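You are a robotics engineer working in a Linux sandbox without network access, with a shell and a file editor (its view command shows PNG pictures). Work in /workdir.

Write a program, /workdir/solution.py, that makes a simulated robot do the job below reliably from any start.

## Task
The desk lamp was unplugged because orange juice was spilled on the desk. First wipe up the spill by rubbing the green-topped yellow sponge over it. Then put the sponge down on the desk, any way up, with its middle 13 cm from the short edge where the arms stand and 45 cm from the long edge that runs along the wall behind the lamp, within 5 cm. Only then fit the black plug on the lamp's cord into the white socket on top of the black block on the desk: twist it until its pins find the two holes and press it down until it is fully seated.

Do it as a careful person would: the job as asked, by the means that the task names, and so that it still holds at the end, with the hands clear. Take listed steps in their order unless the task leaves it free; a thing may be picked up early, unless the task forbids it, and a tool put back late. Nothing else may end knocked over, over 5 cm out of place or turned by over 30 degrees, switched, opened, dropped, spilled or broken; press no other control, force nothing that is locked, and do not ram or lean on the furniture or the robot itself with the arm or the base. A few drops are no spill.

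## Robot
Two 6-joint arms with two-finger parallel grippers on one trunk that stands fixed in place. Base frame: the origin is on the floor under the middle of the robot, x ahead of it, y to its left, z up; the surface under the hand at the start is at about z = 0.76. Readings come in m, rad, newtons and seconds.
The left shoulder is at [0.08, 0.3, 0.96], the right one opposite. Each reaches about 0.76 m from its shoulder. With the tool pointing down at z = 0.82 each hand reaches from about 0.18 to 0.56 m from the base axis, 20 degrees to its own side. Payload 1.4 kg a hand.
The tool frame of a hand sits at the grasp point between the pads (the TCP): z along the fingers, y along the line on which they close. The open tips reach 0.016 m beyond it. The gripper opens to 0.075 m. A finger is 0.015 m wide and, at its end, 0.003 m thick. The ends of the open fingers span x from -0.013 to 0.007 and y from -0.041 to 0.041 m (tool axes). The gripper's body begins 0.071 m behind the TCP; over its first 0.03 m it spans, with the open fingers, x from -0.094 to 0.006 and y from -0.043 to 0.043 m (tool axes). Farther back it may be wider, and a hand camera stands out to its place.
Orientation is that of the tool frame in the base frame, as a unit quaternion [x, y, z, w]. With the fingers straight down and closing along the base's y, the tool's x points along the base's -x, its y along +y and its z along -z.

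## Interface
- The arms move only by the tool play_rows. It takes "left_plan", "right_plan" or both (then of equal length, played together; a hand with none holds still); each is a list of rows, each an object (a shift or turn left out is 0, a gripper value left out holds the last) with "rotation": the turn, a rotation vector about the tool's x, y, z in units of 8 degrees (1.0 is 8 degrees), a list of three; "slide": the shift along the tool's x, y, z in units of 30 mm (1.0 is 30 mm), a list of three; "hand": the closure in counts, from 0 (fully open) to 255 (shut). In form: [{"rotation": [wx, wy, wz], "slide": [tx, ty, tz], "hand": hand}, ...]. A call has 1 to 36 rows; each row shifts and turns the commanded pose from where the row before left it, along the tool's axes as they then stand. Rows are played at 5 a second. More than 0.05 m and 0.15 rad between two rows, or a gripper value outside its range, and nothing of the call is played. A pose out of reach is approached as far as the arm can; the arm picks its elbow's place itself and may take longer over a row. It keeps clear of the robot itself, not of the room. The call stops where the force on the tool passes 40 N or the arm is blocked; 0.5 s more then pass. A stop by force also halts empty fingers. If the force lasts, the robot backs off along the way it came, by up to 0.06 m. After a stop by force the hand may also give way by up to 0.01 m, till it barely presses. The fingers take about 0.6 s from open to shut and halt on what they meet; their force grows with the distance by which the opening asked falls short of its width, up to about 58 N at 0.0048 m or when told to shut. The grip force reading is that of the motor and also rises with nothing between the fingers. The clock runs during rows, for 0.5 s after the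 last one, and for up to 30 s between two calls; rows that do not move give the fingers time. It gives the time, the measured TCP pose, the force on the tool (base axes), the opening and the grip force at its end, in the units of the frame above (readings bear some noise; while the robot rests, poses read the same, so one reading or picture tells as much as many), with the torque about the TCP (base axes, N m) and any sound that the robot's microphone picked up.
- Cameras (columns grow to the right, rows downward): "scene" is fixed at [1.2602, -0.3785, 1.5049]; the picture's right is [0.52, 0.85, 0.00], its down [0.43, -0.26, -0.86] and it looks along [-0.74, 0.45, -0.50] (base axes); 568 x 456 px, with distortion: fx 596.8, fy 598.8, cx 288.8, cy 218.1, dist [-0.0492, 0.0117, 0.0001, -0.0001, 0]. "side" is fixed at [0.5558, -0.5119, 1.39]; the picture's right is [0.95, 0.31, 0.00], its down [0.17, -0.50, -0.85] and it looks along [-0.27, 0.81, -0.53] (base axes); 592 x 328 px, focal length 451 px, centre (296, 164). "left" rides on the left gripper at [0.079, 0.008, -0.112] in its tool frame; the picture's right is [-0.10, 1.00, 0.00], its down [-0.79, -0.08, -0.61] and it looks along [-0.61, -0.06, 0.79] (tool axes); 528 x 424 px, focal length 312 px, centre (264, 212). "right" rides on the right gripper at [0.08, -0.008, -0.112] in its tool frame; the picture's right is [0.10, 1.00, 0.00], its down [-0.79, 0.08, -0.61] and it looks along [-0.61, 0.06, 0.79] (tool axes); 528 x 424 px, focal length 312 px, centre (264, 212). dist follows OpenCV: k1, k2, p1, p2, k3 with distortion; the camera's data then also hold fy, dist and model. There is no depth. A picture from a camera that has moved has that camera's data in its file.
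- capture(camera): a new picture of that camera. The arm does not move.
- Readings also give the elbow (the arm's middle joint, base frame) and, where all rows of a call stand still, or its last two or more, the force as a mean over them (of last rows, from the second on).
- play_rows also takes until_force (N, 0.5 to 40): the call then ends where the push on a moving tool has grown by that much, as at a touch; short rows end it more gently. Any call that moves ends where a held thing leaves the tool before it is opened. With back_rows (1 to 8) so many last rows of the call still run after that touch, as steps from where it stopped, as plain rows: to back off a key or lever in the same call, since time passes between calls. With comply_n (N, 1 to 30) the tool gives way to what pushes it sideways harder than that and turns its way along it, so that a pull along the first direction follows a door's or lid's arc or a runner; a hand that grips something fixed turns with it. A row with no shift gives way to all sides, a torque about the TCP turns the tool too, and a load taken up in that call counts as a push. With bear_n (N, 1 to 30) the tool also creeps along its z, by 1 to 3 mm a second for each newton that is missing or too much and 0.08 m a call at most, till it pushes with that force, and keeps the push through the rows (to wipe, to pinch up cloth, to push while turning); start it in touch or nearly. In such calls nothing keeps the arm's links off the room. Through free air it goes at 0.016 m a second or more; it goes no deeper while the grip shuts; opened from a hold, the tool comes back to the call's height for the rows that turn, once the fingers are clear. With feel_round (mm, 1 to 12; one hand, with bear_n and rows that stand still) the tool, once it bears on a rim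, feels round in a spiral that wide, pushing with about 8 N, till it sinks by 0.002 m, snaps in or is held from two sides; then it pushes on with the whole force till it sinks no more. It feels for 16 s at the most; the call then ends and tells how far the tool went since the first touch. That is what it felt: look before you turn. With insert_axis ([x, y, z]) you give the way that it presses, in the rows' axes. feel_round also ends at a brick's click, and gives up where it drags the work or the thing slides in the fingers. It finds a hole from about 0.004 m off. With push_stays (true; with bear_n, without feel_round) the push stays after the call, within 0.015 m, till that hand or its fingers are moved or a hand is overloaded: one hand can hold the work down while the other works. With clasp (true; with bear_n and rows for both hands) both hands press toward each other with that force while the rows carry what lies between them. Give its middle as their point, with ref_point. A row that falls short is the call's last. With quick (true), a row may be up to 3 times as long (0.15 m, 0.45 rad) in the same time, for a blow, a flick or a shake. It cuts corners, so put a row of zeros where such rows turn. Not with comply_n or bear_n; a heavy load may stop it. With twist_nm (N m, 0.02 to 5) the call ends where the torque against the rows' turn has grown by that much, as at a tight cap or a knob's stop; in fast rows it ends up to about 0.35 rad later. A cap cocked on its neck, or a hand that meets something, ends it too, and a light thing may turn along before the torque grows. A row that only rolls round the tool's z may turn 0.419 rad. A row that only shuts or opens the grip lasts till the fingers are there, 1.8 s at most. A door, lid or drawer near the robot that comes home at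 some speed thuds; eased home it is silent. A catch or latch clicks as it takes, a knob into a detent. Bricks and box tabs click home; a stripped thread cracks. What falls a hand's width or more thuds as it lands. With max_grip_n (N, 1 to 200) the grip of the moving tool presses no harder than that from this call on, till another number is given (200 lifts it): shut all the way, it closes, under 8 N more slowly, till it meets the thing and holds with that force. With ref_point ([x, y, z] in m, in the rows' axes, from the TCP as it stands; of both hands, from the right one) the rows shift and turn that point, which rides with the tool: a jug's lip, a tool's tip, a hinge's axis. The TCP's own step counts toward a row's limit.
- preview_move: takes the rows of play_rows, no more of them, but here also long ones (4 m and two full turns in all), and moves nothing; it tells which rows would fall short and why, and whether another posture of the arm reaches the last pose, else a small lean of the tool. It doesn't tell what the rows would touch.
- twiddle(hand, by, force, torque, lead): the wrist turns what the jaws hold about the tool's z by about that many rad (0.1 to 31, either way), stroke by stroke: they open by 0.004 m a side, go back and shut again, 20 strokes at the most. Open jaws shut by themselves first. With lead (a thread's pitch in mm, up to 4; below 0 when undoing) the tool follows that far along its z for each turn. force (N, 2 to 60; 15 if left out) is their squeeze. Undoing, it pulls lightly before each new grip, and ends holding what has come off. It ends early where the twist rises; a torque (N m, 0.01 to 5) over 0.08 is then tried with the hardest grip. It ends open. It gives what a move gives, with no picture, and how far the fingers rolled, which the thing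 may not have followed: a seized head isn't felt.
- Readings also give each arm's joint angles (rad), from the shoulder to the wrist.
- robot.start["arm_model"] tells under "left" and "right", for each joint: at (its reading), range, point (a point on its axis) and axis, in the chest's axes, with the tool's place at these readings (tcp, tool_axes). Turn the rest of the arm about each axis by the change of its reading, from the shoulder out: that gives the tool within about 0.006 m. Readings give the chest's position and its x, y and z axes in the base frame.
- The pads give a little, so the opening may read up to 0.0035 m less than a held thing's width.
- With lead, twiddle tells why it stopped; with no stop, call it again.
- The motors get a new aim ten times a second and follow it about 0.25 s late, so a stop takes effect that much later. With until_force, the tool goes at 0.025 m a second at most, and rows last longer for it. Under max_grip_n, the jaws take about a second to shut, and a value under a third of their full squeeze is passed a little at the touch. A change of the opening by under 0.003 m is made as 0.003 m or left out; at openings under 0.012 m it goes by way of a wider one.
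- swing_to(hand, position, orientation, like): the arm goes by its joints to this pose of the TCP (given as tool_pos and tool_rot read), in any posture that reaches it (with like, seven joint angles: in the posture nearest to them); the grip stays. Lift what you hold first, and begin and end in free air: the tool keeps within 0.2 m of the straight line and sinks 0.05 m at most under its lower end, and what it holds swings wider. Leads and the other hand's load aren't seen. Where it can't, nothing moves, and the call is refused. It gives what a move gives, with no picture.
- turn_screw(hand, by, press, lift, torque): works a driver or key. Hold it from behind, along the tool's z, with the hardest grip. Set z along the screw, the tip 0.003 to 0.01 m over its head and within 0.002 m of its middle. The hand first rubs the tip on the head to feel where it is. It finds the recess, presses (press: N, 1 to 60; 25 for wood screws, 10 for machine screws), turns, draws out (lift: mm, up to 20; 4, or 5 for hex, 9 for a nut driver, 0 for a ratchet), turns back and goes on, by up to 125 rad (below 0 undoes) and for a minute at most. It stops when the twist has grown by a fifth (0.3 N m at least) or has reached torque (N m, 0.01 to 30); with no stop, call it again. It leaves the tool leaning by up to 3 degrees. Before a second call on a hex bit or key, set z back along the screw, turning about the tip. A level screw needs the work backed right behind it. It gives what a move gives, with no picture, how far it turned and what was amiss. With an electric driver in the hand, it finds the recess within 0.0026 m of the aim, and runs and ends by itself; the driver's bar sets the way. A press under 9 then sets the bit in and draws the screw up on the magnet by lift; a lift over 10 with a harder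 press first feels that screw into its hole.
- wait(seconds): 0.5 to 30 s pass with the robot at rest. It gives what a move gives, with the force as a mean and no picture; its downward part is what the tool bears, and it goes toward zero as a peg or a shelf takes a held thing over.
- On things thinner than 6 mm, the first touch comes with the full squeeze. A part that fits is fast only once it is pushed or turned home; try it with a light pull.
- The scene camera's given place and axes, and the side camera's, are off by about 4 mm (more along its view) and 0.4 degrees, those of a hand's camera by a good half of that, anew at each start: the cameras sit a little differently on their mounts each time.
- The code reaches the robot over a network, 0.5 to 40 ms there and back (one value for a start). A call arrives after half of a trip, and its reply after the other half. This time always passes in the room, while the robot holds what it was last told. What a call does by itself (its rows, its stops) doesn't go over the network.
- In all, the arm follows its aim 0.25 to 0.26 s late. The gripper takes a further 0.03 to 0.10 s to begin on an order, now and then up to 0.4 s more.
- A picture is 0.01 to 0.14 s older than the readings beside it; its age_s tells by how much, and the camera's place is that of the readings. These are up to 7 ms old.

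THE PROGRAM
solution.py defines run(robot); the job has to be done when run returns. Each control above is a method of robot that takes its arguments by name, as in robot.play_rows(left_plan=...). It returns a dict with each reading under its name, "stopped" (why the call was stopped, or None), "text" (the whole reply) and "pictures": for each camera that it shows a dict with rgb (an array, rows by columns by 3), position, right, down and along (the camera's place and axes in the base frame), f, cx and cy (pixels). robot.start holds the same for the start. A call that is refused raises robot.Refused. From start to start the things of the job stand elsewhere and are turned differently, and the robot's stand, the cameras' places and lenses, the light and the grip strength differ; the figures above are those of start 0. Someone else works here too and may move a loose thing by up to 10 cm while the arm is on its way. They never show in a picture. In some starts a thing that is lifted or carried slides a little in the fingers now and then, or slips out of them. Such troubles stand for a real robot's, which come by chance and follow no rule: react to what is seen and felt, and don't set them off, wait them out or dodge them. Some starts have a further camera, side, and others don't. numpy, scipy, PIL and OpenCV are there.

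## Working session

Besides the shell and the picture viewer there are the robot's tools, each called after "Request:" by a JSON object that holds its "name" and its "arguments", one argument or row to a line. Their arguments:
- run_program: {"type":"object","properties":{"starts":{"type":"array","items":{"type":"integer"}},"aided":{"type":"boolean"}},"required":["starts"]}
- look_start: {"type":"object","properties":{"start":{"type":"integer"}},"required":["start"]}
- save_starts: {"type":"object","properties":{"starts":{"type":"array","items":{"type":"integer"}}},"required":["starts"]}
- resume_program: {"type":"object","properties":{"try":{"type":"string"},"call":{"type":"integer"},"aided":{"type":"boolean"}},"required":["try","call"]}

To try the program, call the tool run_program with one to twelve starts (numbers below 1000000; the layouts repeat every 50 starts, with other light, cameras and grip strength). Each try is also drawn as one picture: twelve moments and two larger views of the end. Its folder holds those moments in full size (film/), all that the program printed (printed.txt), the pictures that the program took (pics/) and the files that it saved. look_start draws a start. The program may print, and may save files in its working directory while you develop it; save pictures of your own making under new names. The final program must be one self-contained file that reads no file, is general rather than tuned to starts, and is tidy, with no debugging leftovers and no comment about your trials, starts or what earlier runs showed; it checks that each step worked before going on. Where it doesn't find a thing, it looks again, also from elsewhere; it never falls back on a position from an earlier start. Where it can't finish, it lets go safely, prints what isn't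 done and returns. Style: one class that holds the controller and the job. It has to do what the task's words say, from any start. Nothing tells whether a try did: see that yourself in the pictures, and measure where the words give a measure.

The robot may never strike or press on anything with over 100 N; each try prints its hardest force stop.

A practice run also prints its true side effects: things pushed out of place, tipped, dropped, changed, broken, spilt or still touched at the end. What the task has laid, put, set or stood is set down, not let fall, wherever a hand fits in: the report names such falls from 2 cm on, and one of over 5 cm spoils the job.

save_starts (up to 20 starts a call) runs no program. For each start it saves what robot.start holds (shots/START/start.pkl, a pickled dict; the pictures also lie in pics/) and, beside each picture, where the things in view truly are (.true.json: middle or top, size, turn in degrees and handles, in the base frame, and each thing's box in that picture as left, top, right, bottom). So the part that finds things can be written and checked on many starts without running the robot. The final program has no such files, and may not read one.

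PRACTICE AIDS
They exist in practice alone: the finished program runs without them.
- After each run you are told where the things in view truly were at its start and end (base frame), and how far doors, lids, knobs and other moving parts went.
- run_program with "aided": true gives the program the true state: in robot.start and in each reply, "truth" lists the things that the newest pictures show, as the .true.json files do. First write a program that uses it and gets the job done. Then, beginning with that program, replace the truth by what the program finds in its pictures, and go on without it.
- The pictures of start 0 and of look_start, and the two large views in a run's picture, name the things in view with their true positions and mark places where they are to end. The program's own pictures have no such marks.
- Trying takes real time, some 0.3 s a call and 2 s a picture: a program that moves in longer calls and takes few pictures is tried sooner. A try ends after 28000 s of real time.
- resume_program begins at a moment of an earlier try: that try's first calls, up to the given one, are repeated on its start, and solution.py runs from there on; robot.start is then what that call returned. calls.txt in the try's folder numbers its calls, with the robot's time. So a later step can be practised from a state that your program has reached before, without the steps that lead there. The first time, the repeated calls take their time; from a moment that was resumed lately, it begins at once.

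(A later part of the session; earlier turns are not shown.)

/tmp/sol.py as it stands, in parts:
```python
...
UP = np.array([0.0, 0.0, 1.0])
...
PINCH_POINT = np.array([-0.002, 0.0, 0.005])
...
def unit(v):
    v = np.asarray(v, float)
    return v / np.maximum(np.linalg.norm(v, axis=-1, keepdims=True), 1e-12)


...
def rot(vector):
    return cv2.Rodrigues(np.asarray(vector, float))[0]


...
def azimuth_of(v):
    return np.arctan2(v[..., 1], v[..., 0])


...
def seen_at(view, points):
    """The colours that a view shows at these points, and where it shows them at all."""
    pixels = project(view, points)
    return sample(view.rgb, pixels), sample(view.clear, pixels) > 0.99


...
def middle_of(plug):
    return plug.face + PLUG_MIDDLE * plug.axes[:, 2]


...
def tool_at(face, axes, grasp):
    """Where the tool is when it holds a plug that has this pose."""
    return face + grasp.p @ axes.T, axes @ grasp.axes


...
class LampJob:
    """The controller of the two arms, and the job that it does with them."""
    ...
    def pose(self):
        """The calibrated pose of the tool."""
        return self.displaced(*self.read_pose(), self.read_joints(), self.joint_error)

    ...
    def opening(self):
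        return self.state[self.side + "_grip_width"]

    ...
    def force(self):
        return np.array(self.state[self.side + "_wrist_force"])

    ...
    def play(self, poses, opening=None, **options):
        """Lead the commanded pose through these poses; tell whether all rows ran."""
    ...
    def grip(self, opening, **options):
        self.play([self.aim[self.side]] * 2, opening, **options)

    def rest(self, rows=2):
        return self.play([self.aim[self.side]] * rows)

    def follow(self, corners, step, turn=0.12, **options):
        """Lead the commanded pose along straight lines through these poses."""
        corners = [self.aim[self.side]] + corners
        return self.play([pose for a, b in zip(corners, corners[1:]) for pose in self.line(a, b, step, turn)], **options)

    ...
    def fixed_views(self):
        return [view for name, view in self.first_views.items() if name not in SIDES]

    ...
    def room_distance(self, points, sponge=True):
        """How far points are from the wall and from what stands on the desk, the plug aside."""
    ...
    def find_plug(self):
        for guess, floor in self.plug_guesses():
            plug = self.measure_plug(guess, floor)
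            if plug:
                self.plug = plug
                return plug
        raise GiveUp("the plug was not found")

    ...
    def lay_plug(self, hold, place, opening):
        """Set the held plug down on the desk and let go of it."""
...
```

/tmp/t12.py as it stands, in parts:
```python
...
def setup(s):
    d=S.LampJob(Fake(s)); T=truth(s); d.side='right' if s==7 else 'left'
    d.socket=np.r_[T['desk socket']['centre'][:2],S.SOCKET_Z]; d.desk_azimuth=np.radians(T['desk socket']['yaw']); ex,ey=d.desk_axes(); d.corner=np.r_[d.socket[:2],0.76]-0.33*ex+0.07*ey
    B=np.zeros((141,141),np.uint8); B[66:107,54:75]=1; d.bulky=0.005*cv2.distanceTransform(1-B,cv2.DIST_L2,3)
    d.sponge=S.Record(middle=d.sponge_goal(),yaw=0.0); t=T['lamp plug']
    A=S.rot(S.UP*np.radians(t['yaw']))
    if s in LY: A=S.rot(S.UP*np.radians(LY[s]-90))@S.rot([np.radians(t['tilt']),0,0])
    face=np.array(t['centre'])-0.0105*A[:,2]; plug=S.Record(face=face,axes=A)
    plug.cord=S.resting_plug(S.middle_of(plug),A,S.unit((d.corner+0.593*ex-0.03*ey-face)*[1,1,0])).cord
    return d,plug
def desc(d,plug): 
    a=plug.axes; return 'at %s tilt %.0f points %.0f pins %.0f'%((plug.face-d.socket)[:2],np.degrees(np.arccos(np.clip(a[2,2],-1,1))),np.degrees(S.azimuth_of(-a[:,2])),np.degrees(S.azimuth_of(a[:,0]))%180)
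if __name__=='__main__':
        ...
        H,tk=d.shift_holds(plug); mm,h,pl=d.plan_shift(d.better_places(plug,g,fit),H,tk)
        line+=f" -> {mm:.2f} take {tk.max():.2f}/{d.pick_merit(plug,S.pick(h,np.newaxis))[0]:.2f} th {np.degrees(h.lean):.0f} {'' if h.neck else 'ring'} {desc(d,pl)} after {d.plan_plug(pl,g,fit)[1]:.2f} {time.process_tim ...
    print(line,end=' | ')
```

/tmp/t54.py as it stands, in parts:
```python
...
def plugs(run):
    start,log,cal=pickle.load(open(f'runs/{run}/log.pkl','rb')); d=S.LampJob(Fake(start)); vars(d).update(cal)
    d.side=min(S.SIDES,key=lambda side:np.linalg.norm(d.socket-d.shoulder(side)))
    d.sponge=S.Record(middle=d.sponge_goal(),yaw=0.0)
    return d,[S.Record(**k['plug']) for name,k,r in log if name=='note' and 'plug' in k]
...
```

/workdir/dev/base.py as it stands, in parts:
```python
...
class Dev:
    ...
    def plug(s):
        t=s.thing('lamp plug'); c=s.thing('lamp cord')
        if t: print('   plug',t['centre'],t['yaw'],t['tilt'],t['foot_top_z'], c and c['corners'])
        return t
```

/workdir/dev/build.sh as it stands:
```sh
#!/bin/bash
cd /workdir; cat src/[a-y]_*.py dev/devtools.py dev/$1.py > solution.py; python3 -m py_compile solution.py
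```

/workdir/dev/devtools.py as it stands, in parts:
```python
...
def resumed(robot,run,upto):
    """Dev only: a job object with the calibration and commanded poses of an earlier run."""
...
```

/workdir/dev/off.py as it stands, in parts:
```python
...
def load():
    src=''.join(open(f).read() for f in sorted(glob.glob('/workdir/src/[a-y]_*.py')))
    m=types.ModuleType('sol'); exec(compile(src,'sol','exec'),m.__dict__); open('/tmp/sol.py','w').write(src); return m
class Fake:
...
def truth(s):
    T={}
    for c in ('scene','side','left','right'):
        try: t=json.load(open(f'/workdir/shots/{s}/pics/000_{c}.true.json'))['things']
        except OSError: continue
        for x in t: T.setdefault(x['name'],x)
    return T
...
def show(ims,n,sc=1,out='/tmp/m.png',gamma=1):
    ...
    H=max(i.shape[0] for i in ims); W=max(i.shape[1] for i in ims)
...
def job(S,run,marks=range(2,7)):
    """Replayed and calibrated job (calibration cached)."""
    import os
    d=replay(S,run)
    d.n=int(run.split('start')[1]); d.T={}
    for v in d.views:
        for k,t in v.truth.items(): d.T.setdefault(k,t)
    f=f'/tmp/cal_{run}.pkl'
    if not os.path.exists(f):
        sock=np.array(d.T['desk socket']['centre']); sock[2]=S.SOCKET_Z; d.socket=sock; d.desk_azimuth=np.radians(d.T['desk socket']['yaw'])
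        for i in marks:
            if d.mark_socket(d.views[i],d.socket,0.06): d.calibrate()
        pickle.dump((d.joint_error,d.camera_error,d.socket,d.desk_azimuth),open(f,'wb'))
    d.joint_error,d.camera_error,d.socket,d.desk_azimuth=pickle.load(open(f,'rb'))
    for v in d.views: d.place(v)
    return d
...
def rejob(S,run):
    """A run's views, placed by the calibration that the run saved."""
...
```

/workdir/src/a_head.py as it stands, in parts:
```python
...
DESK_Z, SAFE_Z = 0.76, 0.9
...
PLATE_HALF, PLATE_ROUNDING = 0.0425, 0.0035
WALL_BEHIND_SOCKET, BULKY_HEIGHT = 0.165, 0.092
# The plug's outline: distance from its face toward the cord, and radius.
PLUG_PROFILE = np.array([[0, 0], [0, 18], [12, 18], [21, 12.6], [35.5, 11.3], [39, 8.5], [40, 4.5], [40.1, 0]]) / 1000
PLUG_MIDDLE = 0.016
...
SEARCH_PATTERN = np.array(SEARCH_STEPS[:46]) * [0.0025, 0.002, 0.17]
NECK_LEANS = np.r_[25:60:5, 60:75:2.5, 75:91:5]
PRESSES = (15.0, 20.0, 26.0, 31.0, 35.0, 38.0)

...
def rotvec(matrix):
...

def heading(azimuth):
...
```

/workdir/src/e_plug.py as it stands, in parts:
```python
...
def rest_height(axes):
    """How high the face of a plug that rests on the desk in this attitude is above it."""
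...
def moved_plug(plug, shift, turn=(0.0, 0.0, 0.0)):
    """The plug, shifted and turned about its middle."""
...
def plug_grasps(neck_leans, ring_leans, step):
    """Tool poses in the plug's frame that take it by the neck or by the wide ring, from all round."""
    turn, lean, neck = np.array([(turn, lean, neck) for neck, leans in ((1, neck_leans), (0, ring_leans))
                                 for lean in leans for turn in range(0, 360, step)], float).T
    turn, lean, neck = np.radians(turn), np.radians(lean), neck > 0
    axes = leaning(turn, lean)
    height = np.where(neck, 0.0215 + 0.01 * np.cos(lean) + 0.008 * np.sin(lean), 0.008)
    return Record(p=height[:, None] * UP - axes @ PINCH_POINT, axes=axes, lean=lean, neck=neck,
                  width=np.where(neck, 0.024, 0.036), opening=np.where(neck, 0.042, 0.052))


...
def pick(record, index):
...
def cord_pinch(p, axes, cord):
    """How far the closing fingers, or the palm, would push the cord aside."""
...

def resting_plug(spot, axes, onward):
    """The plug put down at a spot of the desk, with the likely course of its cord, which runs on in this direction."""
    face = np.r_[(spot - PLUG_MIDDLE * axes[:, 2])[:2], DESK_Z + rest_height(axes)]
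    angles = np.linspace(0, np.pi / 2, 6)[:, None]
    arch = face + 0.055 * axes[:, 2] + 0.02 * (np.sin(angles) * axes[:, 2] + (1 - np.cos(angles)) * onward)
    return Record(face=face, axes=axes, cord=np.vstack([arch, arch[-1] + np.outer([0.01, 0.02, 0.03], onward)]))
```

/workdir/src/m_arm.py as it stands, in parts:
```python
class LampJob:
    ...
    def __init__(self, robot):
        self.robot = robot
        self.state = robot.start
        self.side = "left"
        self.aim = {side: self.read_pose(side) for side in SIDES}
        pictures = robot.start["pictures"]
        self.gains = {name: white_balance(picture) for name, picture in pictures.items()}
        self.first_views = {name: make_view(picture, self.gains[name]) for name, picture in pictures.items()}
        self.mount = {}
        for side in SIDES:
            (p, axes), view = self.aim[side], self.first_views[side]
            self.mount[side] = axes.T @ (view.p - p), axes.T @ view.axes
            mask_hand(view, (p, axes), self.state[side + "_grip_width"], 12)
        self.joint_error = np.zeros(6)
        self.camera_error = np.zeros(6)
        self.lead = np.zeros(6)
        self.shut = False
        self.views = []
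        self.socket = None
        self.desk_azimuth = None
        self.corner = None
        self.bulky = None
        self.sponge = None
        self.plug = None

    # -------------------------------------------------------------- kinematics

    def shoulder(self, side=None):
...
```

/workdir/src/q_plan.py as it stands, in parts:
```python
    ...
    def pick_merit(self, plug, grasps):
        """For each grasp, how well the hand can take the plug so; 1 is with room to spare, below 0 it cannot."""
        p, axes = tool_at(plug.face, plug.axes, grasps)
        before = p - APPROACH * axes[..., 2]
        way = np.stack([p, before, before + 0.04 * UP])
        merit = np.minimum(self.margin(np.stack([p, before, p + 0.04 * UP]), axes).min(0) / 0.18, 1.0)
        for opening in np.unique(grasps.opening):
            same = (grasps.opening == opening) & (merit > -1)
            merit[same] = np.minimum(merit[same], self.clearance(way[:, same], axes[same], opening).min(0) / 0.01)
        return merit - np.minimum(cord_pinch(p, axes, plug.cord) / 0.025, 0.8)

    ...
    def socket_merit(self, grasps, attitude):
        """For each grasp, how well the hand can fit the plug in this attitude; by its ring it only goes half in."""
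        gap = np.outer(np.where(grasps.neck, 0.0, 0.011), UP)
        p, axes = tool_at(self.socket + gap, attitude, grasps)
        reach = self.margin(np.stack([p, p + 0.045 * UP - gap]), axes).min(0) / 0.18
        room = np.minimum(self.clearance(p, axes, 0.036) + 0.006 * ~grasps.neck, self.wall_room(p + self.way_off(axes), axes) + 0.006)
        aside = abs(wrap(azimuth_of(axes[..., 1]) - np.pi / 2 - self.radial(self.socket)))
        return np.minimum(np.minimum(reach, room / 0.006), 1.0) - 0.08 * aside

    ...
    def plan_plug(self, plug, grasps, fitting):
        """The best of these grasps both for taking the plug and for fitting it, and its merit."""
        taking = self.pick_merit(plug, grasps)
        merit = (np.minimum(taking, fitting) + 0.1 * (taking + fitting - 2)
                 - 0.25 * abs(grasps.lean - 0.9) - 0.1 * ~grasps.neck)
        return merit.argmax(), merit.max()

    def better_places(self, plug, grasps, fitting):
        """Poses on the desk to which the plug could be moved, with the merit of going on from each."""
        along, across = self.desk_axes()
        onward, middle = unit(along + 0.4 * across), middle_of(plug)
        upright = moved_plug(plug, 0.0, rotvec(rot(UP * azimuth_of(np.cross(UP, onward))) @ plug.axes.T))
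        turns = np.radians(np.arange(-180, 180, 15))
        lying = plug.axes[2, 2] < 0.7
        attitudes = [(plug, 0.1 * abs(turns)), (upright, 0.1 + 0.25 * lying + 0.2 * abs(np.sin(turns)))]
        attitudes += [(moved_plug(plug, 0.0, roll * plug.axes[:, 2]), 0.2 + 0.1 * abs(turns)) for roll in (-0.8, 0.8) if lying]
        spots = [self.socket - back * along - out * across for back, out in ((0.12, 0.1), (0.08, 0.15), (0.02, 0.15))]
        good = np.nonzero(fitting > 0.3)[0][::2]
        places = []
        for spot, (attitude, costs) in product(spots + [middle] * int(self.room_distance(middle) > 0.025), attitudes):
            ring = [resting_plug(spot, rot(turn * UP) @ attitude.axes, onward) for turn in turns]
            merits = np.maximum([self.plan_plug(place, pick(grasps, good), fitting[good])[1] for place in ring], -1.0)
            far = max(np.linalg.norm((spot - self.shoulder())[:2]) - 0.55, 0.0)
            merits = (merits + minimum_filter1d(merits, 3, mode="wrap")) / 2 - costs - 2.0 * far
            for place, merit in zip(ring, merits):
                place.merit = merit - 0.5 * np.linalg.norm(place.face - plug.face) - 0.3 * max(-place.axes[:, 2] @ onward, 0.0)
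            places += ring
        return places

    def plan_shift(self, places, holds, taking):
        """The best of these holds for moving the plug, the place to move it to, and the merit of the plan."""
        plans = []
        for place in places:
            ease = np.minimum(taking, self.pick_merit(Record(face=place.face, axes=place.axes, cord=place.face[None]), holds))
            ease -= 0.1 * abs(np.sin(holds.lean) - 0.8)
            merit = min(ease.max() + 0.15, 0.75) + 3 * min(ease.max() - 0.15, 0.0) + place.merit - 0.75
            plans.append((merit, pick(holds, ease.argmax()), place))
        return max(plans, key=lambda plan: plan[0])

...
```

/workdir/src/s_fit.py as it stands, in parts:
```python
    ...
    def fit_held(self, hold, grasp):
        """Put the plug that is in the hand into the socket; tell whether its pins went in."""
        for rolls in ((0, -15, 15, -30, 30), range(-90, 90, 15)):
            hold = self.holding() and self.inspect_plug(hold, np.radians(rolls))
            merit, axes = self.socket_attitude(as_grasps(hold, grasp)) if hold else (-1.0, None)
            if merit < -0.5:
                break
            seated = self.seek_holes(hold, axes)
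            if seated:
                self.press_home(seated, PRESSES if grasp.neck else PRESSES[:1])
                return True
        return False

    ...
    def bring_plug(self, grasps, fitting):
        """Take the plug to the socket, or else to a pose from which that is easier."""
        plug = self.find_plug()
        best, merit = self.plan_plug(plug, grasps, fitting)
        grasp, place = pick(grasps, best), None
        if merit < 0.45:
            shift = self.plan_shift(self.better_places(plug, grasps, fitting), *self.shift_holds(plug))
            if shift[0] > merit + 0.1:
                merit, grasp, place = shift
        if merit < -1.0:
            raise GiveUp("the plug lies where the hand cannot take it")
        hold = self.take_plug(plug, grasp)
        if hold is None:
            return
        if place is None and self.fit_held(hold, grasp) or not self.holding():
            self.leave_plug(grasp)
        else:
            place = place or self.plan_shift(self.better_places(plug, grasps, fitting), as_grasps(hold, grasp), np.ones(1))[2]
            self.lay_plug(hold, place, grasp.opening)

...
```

```bash
cd /workdir && python3 dev/rep.py 038 11 | grep -v -e sponge -e juice -e wiped -e 'put goal' | cut -c1-150 | head -34; ls runs/038_start11/pics | sed -n 60,90p | tr '\n' ' '
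```

```text
== 11
 41 plug [737.5 132.7 779.1] tilt 1 pins 114 match 0.89 sure 0.55 n4 ([0.744, 0.128, 0.789], 117.0, 0)
106 plug [737.9 132.9 778.6] tilt 1 pins 115 match 0.88 sure 0.25 n5 ([0.744, 0.128, 0.789], 117.0, 0)
106 shift 0.84 [603.3 185.8 779.0] tilt 1
106 take True 63 merit 0.77
119 took p [729.5 133.3 813.4] az 13 lean 63 F [-8.3, 3.8, 1.1] w 0.0244 ([0.744, 0.128, 0.79], 117.0, 2)
130 laid p [562.8 178.0 890.8] az 12 lean 61 F [-2.3, 1.3, -3.5] w 0.042 ([0.662, 0.152, 0.778], 38.0, 90)
150 plug [649.0 164.0 777.0] tilt 88 pins 43 match 0.85 sure 0.16 n5 ([0.662, 0.152, 0.778], 38.0, 90)
150 shift 0.30 [609.1 200.6 778.0] tilt 88
150 take False 110 merit 0.50
166 took p [658.1 160.1 788.6] az -50 lean 30 F [3.6, -2.0, 3.7] w 0.0348 ([0.668, 0.151, 0.778], 41.0, 90)
179 laid p [602.1 217.9 889.7] az -110 lean 29 F [-6.0, -0.2, -2.0] w 0.0516 ([0.65, 0.199, 0.778], -162.0, 90)
199 plug [640.8 214.0 777.4] tilt 89 pins 12 match 0.85 sure 0.00 n5 ([0.65, 0.199, 0.778], -162.0, 90)
199 shift -0.26 [600.2 201.3 778.0] tilt 89
199 take True 65 merit -0.04
219 MISSED p [621.5 153.6 883.7] az -76 lean 63 F [3.3, -1.5, -2.8] w 0.0416 ([0.663, 0.202, 0.778], -169.0, 90)
239 plug [656.1 216.9 776.4] tilt 89 pins 3 match 0.80 sure 0.22 n5 ([0.663, 0.202, 0.778], -169.0, 90)
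239 shift 0.32 [609.2 200.6 778.0] tilt 89
239 take False 110 merit 0.40
254 took p [655.3 210.0 785.1] az -80 lean 30 F [5.1, -0.9, 2.4] w 0.0352 ([0.667, 0.202, 0.778], -170.0, 90)
268 laid p [604.7 215.6 888.5] az -110 lean 29 F [-5.4, -0.1, -2.5] w 0.052 ([0.668, 0.204, 0.778], -179.0, 90)
288 plug [661.6 219.4 777.1] tilt 89 pins 178 match 0.77 sure 0.27 n5 ([0.668, 0.204, 0.778], -179.0, 90)
288 shift 0.00 [607.5 201.1 778.0] tilt 89
288 take False -80 merit 0.30
307 took p [658.8 210.6 782.9] az -268 lean 23 F [-9.6, 2.2, 2.4] w 0.0352 ([0.669, 0.204, 0.778], -180.0, 90)
320 laid p [592.1 192.4 888.5] az 76 lean 24 F [-2.6, 0.7, -2.2] w 0.052 ([0.639, 0.201, 0.778], -162.0, 90)
340 plug [628.8 215.5 777.3] tilt 90 pins 13 match 0.82 sure 0.08 n5 ([0.639, 0.201, 0.778], -162.0, 90)
340 shift -0.25 [603.9 201.6 778.0] tilt 90
340 take True 65 merit -0.07
359 MISSED p [610.2 149.4 886.2] az -74 lean 62 F [1.7, 0.1, -3.5] w 0.042 ([0.652, 0.203, 0.778], -170.0, 90)
379 plug [643.0 218.4 776.8] tilt 89 pins 5 match 0.81 sure 0.21 n5 ([0.652, 0.203, 0.778], -170.0, 90)
379 shift 0.27 [609.2 200.6 778.0] tilt 89
379 take False 110 merit 0.31
397 took p [642.3 214.1 784.3] az -81 lean 27 F [-4.5, 1.0, 2.7] w 0.0348 ([0.653, 0.205, 0.778], -170.0, 90)
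105_left.png 109_left.json 109_left.png 112_left.json 112_left.png 118_left.json 118_left.png 124_left.json 124_left.png 130_left.json 130_left.png 134_left.json 134_left.png 137_left.json 137_left.png 154_left.json 154_left.png 157_left.json 157_left.png 160_left.json 160_left.png 166_left.json 166_left.png 172_left.json 172_left.png 177_left.json 177_left.png 181_left.json 181_left.png 184_left.json 184_left.png 
```

```bash
cd /workdir && cat > /tmp/t55.py <<'EOF'
import sys; sys.path.insert(0,'/workdir/dev')
from off import *
S=load(); np.set_printoptions(precision=1,suppress=True,linewidth=200)
d=rejob(S,sys.argv[1]); a,b=int(sys.argv[2]),int(sys.argv[3]); ims=[]
n=0; idx={}
for i,(name,k,r) in enumerate(d.log):
    if a<=i+1<=b:
        if name=='play_rows':
            d.state=r; p,R=d.pose(); print(i+1,'p',p*1000,'az %.0f lean %.0f'%(np.degrees(S.azimuth_of(R[:,2])),np.degrees(np.arccos(-R[2,2]))),'F',d.force(),'w',d.opening(),r['stopped'] or '')
        elif name=='note' and 'grasp' in k:
            p,R=S.tool_at(k['plug']['face'],k['plug']['axes'],S.Record(**k['grasp'])); print('goal',p*1000)
for v in d.views:
    if a<=v.call<=b: ims.append(255*(v.rgb[::-1,::-1].clip(0,255)/255)**0.7); t=v.truth.get('lamp plug'); print(v.call,t and t['centre'])
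show(ims,3,0.8)
EOF
python3 /tmp/t55.py 038_start11 200 222
```

```text
goal [642.9 180.5 780.7]
201 p [484.6 125.6 893.9] az 25 lean 50 F [-2.2  1.7 -2.5] w 0.0416 
202 p [615.4 155.3 904.9] az 38 lean 64 F [-4.3  2.1  1.6] w 0.0416 
203 p [614.5 154.9 801.5] az 38 lean 63 F [-2.5  0.7  2.7] w 0.0416 
204 p [615.  158.7 797.6] az 39 lean 64 F [-10.6   6.1   4.3] w 0.0416 
206 p [626.4 169.5 794.9] az 38 lean 64 F [-5.8  2.6  2.7] w 0.0416 
207 p [629.9 168.1 793.5] az 38 lean 64 F [-10.8   6.4   4.4] w 0.0416 
208 p [630.5 168.5 793.1] az 38 lean 64 F [-6.3  4.1  3.2] w 0.0416 
210 p [647.5 174.8 792. ] az 38 lean 65 F [-6.6  2.9  4.9] w 0.0416 
211 p [647.2 175.3 792.4] az 38 lean 65 F [-8.   3.4  4.7] w 0.0412 
213 p [649.3 176.  792.6] az 39 lean 64 F [-8.6  2.1  6. ] w 0.0412 
214 p [649.3 176.4 792.6] az 39 lean 64 F [-9.   2.1  5.7] w 0.0412 
216 p [649.6 174.7 793.7] az 39 lean 64 F [-3.9  2.7  3.2] w 0.0416 
217 p [649.7 174.7 793.7] az 39 lean 64 F [-5.2  3.   1.5] w 0.0416 
218 p [622.  152.8 799.3] az 39 lean 64 F [ 8.9 -5.8 -4.4] w 0.0416 
219 p [621.5 153.6 883.7] az 39 lean 63 F [ 3.3 -1.5 -2.8] w 0.0416 
220 p [621.2 155.1 889.5] az 39 lean 63 F [-0.5  1.9 -1.7] w 0.0744 
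221 p [588.8 253.2 920.8] az -49 lean 25 F [-13.5  -0.1  -2.9] w 0.0744 
222 p [588.9 253.7 921.3] az -49 lean 25 F [-7.4  0.6 -1. ] w 0.0744 
205 [0.65, 0.199, 0.778]
209 [0.65, 0.199, 0.778]
212 [0.659, 0.201, 0.778]
215 [0.663, 0.202, 0.778]
```

View /tmp/m.png

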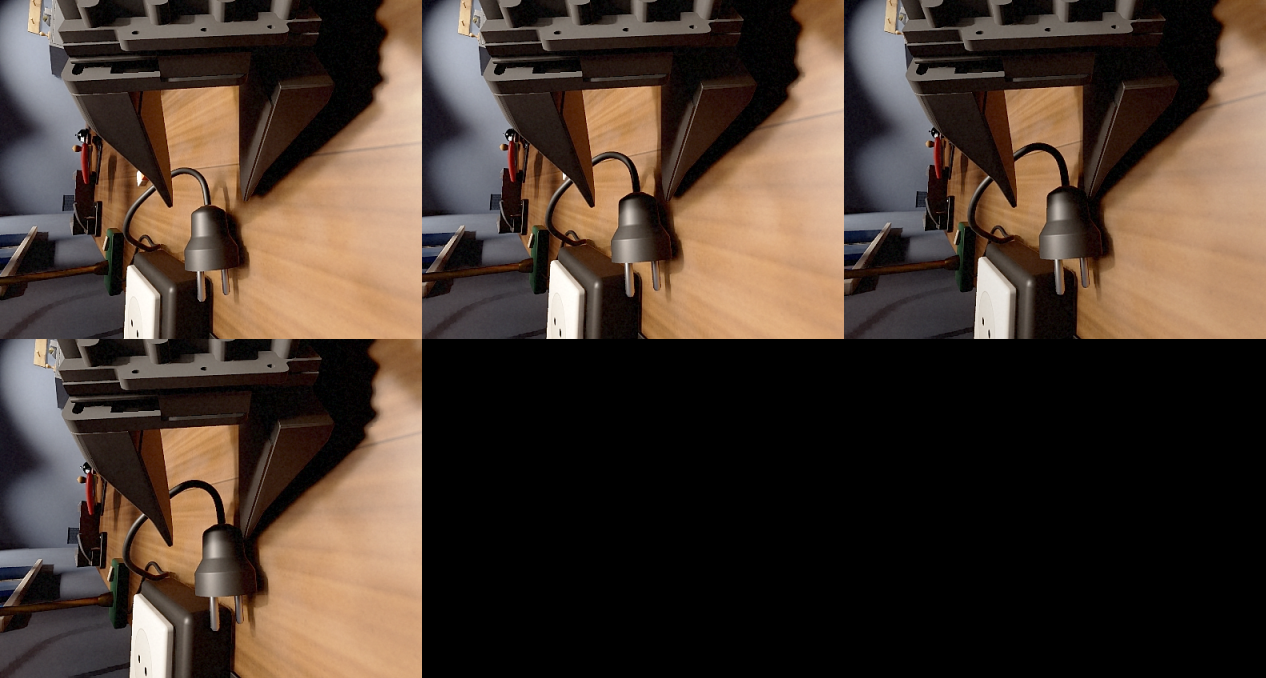

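```bash
cd /workdir && cat > /tmp/t56.py <<'EOF'
import sys; sys.path.insert(0,'/workdir/dev'); sys.path.insert(0,'/tmp')
from t54 import *
seen=set()
for r in sorted(glob.glob('runs/03[3-9]_start*'))[::-1]:
    n=r.split('start')[1]
    if n in seen: continue
    try: d,P=plugs(r[5:])
    except Exception as e: continue
    if not P: continue
    seen.add(n); p=P[0]; R=S.rot(S.UP*d.desk_azimuth); a=p.axes[:,2]@R; C=(p.cord-p.face)@R; m=(S.middle_of(p)-d.socket)@R
    H=lambda v:np.degrees(S.azimuth_of(v))
    b=C[8]-a*(C[8]@a); bl=b@(R.T@p.axes)
    print(n,'(%4.0f %4.0f) t%3.0f h%4.0f pins %3.0f | anchor %2.0f d %3.0f| arch h%4.0f el%3.0f end h%4.0f | arch from pins %3.0f | top %2.0f'%(m[0]*1e3,m[1]*1e3,np.degrees(np.arccos(min(a[2],1))),H(a),H(p.axes[:,0]@R)%180,H(np.array([0.263,0.04,0])-m),1e3*np.linalg.norm((np.array([0.263,0.04,0])-m)[:2]),H(b),np.degrees(np.arcsin(S.unit(b)[2])),H(C[-1]-C[-4]),H(bl)%180,1e3*(C@a).max()))
EOF
python3 /tmp/t56.py; cat > /tmp/t57.py <<'EOF'
import sys; sys.path.insert(0,'/workdir/dev')
from off import *
S=load(); ims=[]
for s in (0,4,7,8,11,22,5,13,43,31,40,32,29,12,39,47,16,18):
    d=S.LampJob(Fake(s)); t=truth(s)['desk socket']; o=np.r_[t['centre'][:2],0.765]; az=np.radians(t['yaw']); R=S.rot(S.UP*az)
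    pts=o+(np.linspace(0.1,-0.3,200)[:,None,None]*R[:,1]+np.linspace(-0.16,0.32,240)[None,:,None]*R[:,0])
    V=d.fixed_views(); v=max(V,key=lambda v:S.seen_at(v,pts)[1].mean()); im=S.seen_at(v,pts)[0].copy(); cv2.putText(im,str(s),(5,20),0,0.7,(255,255,255),2); ims.append(im)
show(ims,6,gamma=0.7)
EOF
python3 /tmp/t57.py
```

```text
7 (  50 -134) t  1 h 133 pins 116 | anchor 39 d 275| arch h  -8 el  1 end h  13 | arch from pins  55 | top 65
46 ( -80 -107) t 90 h -88 pins   2 | anchor 23 d 373| arch h   2 el -5 end h  17 | arch from pins 176 | top 75
40 ( -56 -244) t 74 h -39 pins  53 | anchor 42 d 427| arch h  46 el-18 end h  67 | arch from pins 155 | top 69
4 ( -42 -206) t  2 h  85 pins 132 | anchor 39 d 391| arch h  78 el -2 end h   1 | arch from pins 126 | top 71
22 ( -26 -175) t  1 h 147 pins  85 | anchor 37 d 361| arch h  75 el -0 end h  34 | arch from pins 170 | top 74
2 ( -96  -81) t  2 h -38 pins  73 | anchor 19 d 379| arch h -45 el -2 end h  20 | arch from pins  62 | top 69
16 ( -35 -171) t 66 h 141 pins  41 | anchor 35 d 365| arch h  92 el-56 end h  27 | arch from pins  88 | top 70
11 (  14 -154) t  1 h -49 pins 114 | anchor 38 d 316| arch h  92 el  1 end h  54 | arch from pins 158 | top 72
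5 (  24 -155) t  1 h -84 pins  95 | anchor 39 d 309| arch h  78 el  1 end h  45 | arch from pins 162 | top 73
39 ( -62 -124) t 90 h -90 pins   0 | anchor 27 d 364| arch h   0 el -9 end h  23 | arch from pins   2 | top 74
37 ( -87 -135) t 84 h 126 pins  36 | anchor 27 d 391| arch h  43 el-45 end h   9 | arch from pins  49 | top 72
32 ( -26 -224) t 54 h -45 pins  52 | anchor 42 d 392| arch h  20 el-29 end h  66 | arch from pins 130 | top 60
31 (-115 -129) t 89 h 115 pins  25 | anchor 24 d 414| arch h  25 el-27 end h  11 | arch from pins  31 | top 70
12 ( -11 -163) t105 h 120 pins  28 | anchor 37 d 341| arch h  31 el  4 end h  17 | arch from pins 169 | top 80
1 (  26 -131) t  7 h-115 pins 147 | anchor 36 d 293| arch h -33 el -1 end h   3 | arch from pins 180 | top 76
29 (  28 -227) t 49 h -52 pins  39 | anchor 49 d 356| arch h  60 el 23 end h  62 | arch from pins  30 | top 77
18 ( -43 -149) t 89 h -82 pins   8 | anchor 32 d 360| arch h   7 el -7 end h  26 | arch from pins 173 | top 76
0 (  34 -205) t  3 h -68 pins   5 | anchor 47 d 335| arch h   5 el -1 end h  47 | arch from pins 180 | top 74
30 ( -29 -120) t  2 h-169 pins  83 | anchor 29 d 332| arch h -63 el  1 end h  14 | arch from pins  34 | top 68
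```

View /tmp/m.png

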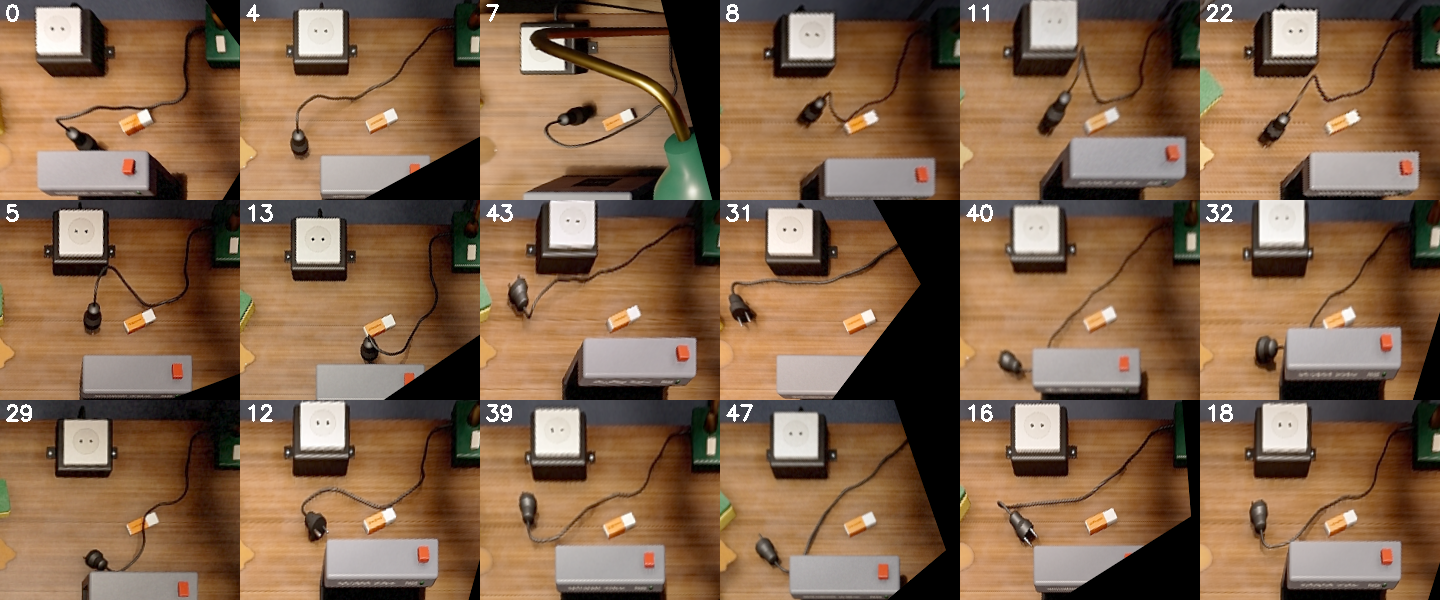

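```bash
cd /workdir && sed -n 119,126p runs/038_start22/calls.txt | cut -c1-150; cat > dev/e18.py <<'EOF'
def run(robot):
    d=resumed(robot,'038_start22',123); d.shut=True
    p,axes=d.aim[d.side]; c=p+axes@PINCH_POINT
    for turn in (-0.9,-0.5):
        T=rot(UP*turn)
        d.follow([(c+T@(p-c)+0.003*UP,T@axes),(c+T@(p-c),T@axes)],0.02); d.rest(2); d.show('turned %.1f'%d.state['time'])
        d.play([d.aim[d.side]],0.034); d.show('open %.1f'%d.state['time'])
        for w in (0.5,0.5,1,2):
            d.state=d.robot.wait(seconds=w); d.show('wait %.1f'%d.state['time'])
        d.follow([(p,axes)],0.02); d.show('back')
        d.grip(0.0); d.show('shut')
EOF
bash dev/build.sh e18
```

```text
119 136.7 s play_rows
120 136.7 s capture
121 138.2 s play_rows
122 138.2 s capture
123 139.8 s play_rows
124 140.6 s play_rows
125 143.2 s play_rows
126 144.1 s play_rows
```

Request:
{"name": "resume_program", "arguments": {
  "try": "038_start22",
  "call": 123,
  "aided": true
}}

```text
start 22: the program ran to its end; ended at 166 s after 18 calls; force stops 0; side effects: lamp plug is still touched; picture: runs/039_start22/film.png
truly, at the start (base frame, m): sponge middle [0.547, 0.17, 0.776]; desk middle [1.335, -0.28, 0.38], turned 0.0 degrees; lamp plug middle [0.704, 0.106, 0.789], turned 89.0 degrees; desk socket middle [0.73, 0.28, 0.794], turned 0.0 degrees
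truly, at the end (base frame, m): sponge middle [0.527, -0.096, 0.776]; desk middle [1.335, -0.28, 0.38], turned 0.0 degrees; lamp plug middle [0.697, 0.11, 0.789], turned 86.0 degrees; desk socket middle [0.73, 0.28, 0.794], turned 0.0 degrees; eraser middle [0.85, 0.135, 0.766], turned 25.0 degrees; lamp cord middle [0.841, 0.204, 0.79]; note checker middle [0.83, -0.03, 0.804], turned 0.0 degrees; note checker switch middle [0.9, -0.014, 0.851], turned to -12.0 degrees (shut -12.0, open 12.0); coin middle [0.715, -0.225, 0.761], turned 100.0 degrees; coin middle [0.665, -0.24, 0.761], turned 50.0 degrees; magnifying glass middle [0.55, -0.36, 0.769], turned 12.0 degrees; desk lamp switch middle [1.03, 0.269, 0.785], turned to 12.0 degrees (shut -12.0, open 12.0); socket block cord middle [0.73, 0.366, 0.538]; coin middle [0.7, -0.28, 0.761], turned 0.0 degrees; coin middle [0.63, -0.285, 0.761], turned 150.0 degrees; usb stick middle [0.94, -0.22, 0.764], turned 40.0 degrees
truly, parts that move: note checker switch turns from -12 (shut) to 12 (open) degrees: -12 at the start, -12 to -12 on the way, -12 at the end; desk lamp switch turns from -12 (shut) to 12 (open) degrees: 12 at the start, 12 to 12 on the way, 12 at the end
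```

```bash
cd /workdir && cat $(ls -d runs/039*)/trace.txt | cut -c1-160
```

```text
  2 turned 143.2 p [692.8 100.9 813.3] az -27 lean 66 F [-1.9, 0.3, 0.4] w 0.0245 ([0.702, 0.103, 0.79], 38.0, 2)
  3 open 144.1 p [691.4 102.4 811.0] az -27 lean 66 F [-2.9, 0.3, 0.6] w 0.0344 ([0.699, 0.107, 0.789], 88.0, 7)
  4 wait 145.1 p [691.4 102.4 811.0] az -27 lean 66 F [-2.3, -0.2, -0.6] w 0.0344 ([0.699, 0.107, 0.789], 88.0, 7)
  5 wait 146.1 p [691.4 102.4 811.0] az -27 lean 66 F [-3.7, -0.4, 0.2] w 0.0344 ([0.699, 0.107, 0.789], 88.0, 7)
  6 wait 147.7 p [691.4 102.4 811.0] az -27 lean 66 F [-3.2, 0.8, -0.1] w 0.0344 ([0.699, 0.107, 0.789], 88.0, 7)
  7 wait 150.2 p [691.4 102.4 811.0] az -27 lean 66 F [-3.4, -0.1, 0.5] w 0.0344 ([0.699, 0.107, 0.789], 88.0, 7)
  8 back p [695.3 100.1 812.6] az 24 lean 65 F [-12.7, 7.4, 2.6] w 0.0344 ([0.699, 0.111, 0.789], 91.0, 7)
  9 shut p [695.5 100.5 813.1] az 24 lean 65 F [-0.9, 0.8, 0.8] w 0.0244 ([0.699, 0.111, 0.789], 91.0, 6)
 11 turned 156.0 p [694.8  98.7 813.4] az -4 lean 66 F [4.8, -1.5, 0.0] w 0.0245 ([0.699, 0.105, 0.789], 63.0, 6)
 12 open 156.9 p [693.5  98.6 811.4] az -4 lean 66 F [1.4, -1.3, -0.3] w 0.0344 ([0.697, 0.107, 0.789], 83.0, 7)
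 13 wait 157.9 p [693.5  98.6 811.4] az -4 lean 66 F [2.0, -0.2, -0.6] w 0.0344 ([0.697, 0.107, 0.789], 83.0, 7)
 14 wait 159.0 p [693.5  98.6 811.4] az -4 lean 66 F [2.0, -0.3, -0.4] w 0.0344 ([0.697, 0.107, 0.789], 83.0, 7)
 15 wait 160.5 p [693.5  98.6 811.4] az -4 lean 66 F [2.3, -1.2, -1.1] w 0.0344 ([0.697, 0.107, 0.789], 83.0, 7)
 16 wait 163.0 p [693.5  98.6 811.4] az -4 lean 66 F [1.6, -1.7, -0.1] w 0.0344 ([0.697, 0.107, 0.789], 83.0, 7)
 17 back p [695.7 100.4 813.2] az 24 lean 65 F [-11.3, 6.1, 2.1] w 0.0344 ([0.698, 0.108, 0.789], 87.0, 7)
 18 shut p [695.6 100.5 813.0] az 24 lean 65 F [-6.8, 3.7, 2.5] w 0.0239 ([0.697, 0.11, 0.789], 86.0, 6)
```

```bash
cd /workdir && python3 - <<'EOF'
def sub(f,a,b,n=1):
    s=open(f).read(); assert s.count(a)>=1,(f,a); open(f,'w').write(s.replace(a,b) if n==0 else s.replace(a,b,n))
s=open('src/q_plan.py').read()
i=s.index('    def better_places'); j=s.index('    def plan_shift')
s=s[:i]+'''    def better_places(self, plug, grasps, fitting):
        """Poses in which the plug could be put down, each with the merit of going on from where it comes to rest.

        The springy cord lets it stand, or lie to the right or left of the cord's run, and undoes most of any other turn.
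        """
        lamp = self.socket + rot(UP * self.desk_azimuth) @ LAMP_FROM_SOCKET
        run, slack = azimuth_of(lamp - middle_of(plug)), np.linalg.norm((lamp - self.plug_home)[:2])
        axis, across = plug.axes[:, 2], heading(run + np.pi / 2)
        standing = moved_plug(plug, 0.0, unit(np.cross(axis, UP)) * np.arccos(min(axis[2], 1.0)))
        tipped = {tilt: moved_plug(standing, 0.0, -np.radians(tilt) * heading(run)) for tilt in ENDINGS}
        rests = [tipped[-90], standing, tipped[90]]
        if axis[2] < 0.8 and abs(axis @ across) > 0.4:
            rests[2 * int(axis @ across > 0)] = plug
        good, turns, places = np.nonzero(fitting > 0.2)[0][::2], np.radians(np.arange(-75, 76, 25)), []
        for swing, stretch in product((0.0, -0.12, -0.24, -0.36, 0.12), (0.0, 0.04)):
            spot = np.r_[(lamp - (slack + stretch) * heading(run + swing))[:2], DESK_Z + 0.02]
            if self.room_distance(spot) < 0.04 and swing:
                continue
            merits = np.clip([[self.plan_plug(put_plug(rest, spot, swing + 0.3 * turn), pick(grasps, good), fitting[good])[1]
                               for turn in turns] for rest in rests], -0.6, 1.0)
            merits = (merits + minimum_filter1d(merits, 3, mode="nearest")) / 2
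            merits[1] = (merits[0] + merits[2]) / 2 if stretch else merits[1]
            for (tilt, chances), k in product(ENDINGS.items(), range(len(turns))):
                place = put_plug(tipped[tilt], spot, swing + turns[k])
                repeats = sum(np.exp(-np.square(np.r_[(place.face - old.face) / 0.06, rotvec(place.axes @ old.axes.T) / 0.7]).sum())
                              for old in self.places_tried)
                place.merit = chances @ merits[:, k] - 0.15 * abs(turns[k]) - 0.3 * abs(swing) - 2.0 * stretch - 0.3 * repeats
                places.append(place)
        return places

'''+s[j:]
open('src/q_plan.py','w').write(s)
s=open('src/e_plug.py').read()
i=s.index('def resting_plug')
s=s[:i]+'''def put_plug(plug, spot, turn):
    """The plug, turned about the vertical, as it touches the desk at a spot."""
    shift = np.r_[(spot - middle_of(plug))[:2], DESK_Z + rest_height(plug.axes) - plug.face[2]]
    return moved_plug(plug, shift, turn * UP)
'''
open('src/e_plug.py','w').write(s)
sub('src/a_head.py','NECK_LEANS = np.r_[25:60:5, 60:75:2.5, 75:91:5]\n','''NECK_LEANS = np.r_[25:60:5, 60:85:2.5, 85:101:5]
# By the tilt at which the plug is let go: the chances that it ends lying to the right, standing, or lying to the left.
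ENDINGS = {-90: (1.0, 0.0, 0.0), -55: (0.95, 0.05, 0.0), -25: (0.7, 0.2, 0.1), 0: (0.3, 0.4, 0.3),
           25: (0.1, 0.2, 0.7), 55: (0.0, 0.05, 0.95), 90: (0.0, 0.0, 1.0)}
''')
sub('src/a_head.py','WALL_BEHIND_SOCKET, BULKY_HEIGHT = 0.165, 0.092\n','WALL_BEHIND_SOCKET, BULKY_HEIGHT = 0.165, 0.092\nLAMP_FROM_SOCKET = np.array([0.26, 0.04, 0.0])\n')
sub('src/m_arm.py','        self.plug = None\n','        self.plug = None\n        self.plug_home = None\n        self.places_tried = []\n')
sub('src/t_job.py','        self.find_plug()\n','        self.plug_home = middle_of(self.find_plug())\n')
sub('src/e_plug.py','lean=lean, neck=neck,','lean=lean, neck=neck, deep=neck & (lean < 1.28),')
sub('src/q_plan.py','''in this attitude; by its ring it only goes half in."""
        gap = np.outer(np.where(grasps.neck, 0.0, 0.011), UP)''','''in this attitude; with some it only goes half in."""
        gap = np.outer(np.where(grasps.deep, 0.0, 0.011), UP)''')
sub('src/q_plan.py','+ 0.006 * ~grasps.neck,','+ 0.006 * ~grasps.deep,')
sub('src/q_plan.py','- 0.1 * ~grasps.neck)','- 0.1 * ~grasps.deep)')
sub('src/s_fit.py','PRESSES if grasp.neck else PRESSES[:1]','PRESSES if grasp.deep else ()')
sub('src/s_fit.py','''            self.lay_plug(hold, place, grasp.opening)''','''            self.places_tried.append(place)
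            self.lay_plug(hold, place, grasp.opening)''')
sub('src/q_plan.py','np.minimum(cord_pinch(p, axes, plug.cord) / 0.025, 0.8)','np.minimum(cord_pinch(p, axes, plug.cord) / 0.05, 0.6)')
EOF
python3 - <<'EOF'
s=open('/tmp/t12.py').read()
s=s.replace("plug.cord=S.resting_plug(S.middle_of(plug),A,S.unit((d.corner+0.593*ex-0.03*ey-face)*[1,1,0])).cord","""on=S.unit((d.corner+0.593*ex-0.03*ey-face)*[1,1,0]); an=np.linspace(0,np.pi/2,6)[:,None]
    arch=face+0.055*A[:,2]+0.02*(np.sin(an)*A[:,2]+(1-np.cos(an))*on); plug.cord=np.vstack([arch,arch[-1]+np.outer([0.01,0.02,0.03],on)]); d.plug_home=S.middle_of(plug)""")
s=s.replace("""'at %s tilt %.0f points %.0f pins %.0f'%((plug.face-d.socket)[:2],""","""'at %s tilt %.0f h %.0f pins %.0f'%((plug.face-d.socket)[:2],""").replace("S.azimuth_of(-a[:,2])","S.azimuth_of(a[:,2])")
s=s.replace("after {d.plan_plug(pl,g,fit)[1]:.2f}","after {pl.merit:.2f}")
open('/tmp/t12.py','w').write(s)
EOF
time python3 /tmp/t12.py
```

```text
0 0.97  50 | 1 0.98  55 | 2 0.98  55 | 3 0.98  55 | 4 0.94  63 | 5 0.91  55 | 6 0.94  55 | 
7 -0.09  68 r 0.74 at [-0.06 -0.13] tilt 0 h 0 pins 68 -> 0.26 take 1.00/1.00 th 55  at [-0.08 -0.04] tilt 55 h -109 pins 43 after 0.26 1.4s
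 | 
8 -4.06  82 r 0.72 at [ 0.01 -0.14] tilt 0 h 0 pins 79 -> -0.96 take 0.12/0.12 th 68  at [-0.04 -0.12] tilt 0 h 0 pins 47 after -0.32 0.9s
 | 9 0.98  55 | 10 0.97  55 | 11 0.91  63 | 
12L -0.59  70 r 0.58 at [-0.   -0.17] tilt 105 h 119 pins 29 -> 0.26 take 1.00/1.00 th -70 ring at [-0.08 -0.12] tilt 90 h 113 pins 23 after 0.26 2.0s
 | 13 0.90  55 | 14 0.99  50 | 15 0.95  55 | 16L 0.96  55 | 17 0.95  50 | 
18L -0.10  60 r 0.58 at [-0.05 -0.13] tilt 90 h -82 pins 8 -> 0.27 take 1.00/0.53 th 63  at [-0.04 -0.15] tilt 0 h -4 pins 8 after 0.35 2.2s
 | 19 0.98  55 | 20 0.99  50 | 21 0.90  55 | 22 0.61  65 | 23 0.92  60 | 24 0.99  50 | 25 0.91  50 | 26 0.99  50 | 27 0.99  50 | 28 0.96  60 | 
29L -1.46  70 r 0.52 at [ 0.02 -0.22] tilt 49 h -51 pins 39 -> 0.87 take 1.00/0.74 th 100 ring at [-0.06 -0.11] tilt 55 h -62 pins 22 after 0.87 2.4s
 | 30 0.66  65 | 
31L 0.01  68 r 0.67 at [-0.11 -0.14] tilt 90 h 113 pins 23 -> 0.20 take 1.00/0.95 th -40 ring at [-0.14 -0.03] tilt 0 h 130 pins 164 after 0.20 2.1s
 | 
32L -0.60  85 r 0.58 at [-0.04 -0.21] tilt 55 h -35 pins 55 -> 0.85 take 1.00/1.00 th 100  at [-0.09 -0.13] tilt 55 h -61 pins 36 after 0.85 2.1s
 | 33 0.92  50 | 34 0.95  60 | 35 0.99  50 | 36L 0.98  50 | 
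37L 0.45  50 r 0.57 at [-0.08 -0.15] tilt 85 h 125 pins 35 -> 0.81 take 1.00/1.00 th -40 ring at [-0.11 -0.06] tilt 55 h 103 pins 18 after 0.81 2.6s
 | 38 0.99  50 | 39L 0.65 ring 70 | 
40L -2.17  85 r 0.52 at [-0.07 -0.23] tilt 75 h -30 pins 60 -> 0.60 take 1.00/1.00 th 95  at [-0.13 -0.1 ] tilt 55 h -119 pins 162 after 0.60 2.6s
 | 41L 0.99  50 | 42 0.89  45 | 
43L -0.28  70 r 0.67 at [-0.1 -0.1] tilt 90 h -69 pins 21 -> -0.24 take 0.63/0.63 th 110 ring at [-0.11 -0.05] tilt 90 h -74 pins 16 after -0.24 2.3s
 | 44 0.96  55 | 45 0.98  50 | 46L 0.72 ring 65 | 
47L -0.27  70 r 0.48 at [-0.07 -0.2 ] tilt 90 h -53 pins 37 -> 0.64 take 1.00/1.00 th 100 ring at [-0.13 -0.07] tilt 55 h -73 pins 17 after 0.64 3.0s
 | 48 0.99  50 | 49 0.99  50 | 
real	0m32.326s
user	0m31.248s
sys	0m0.345s
```

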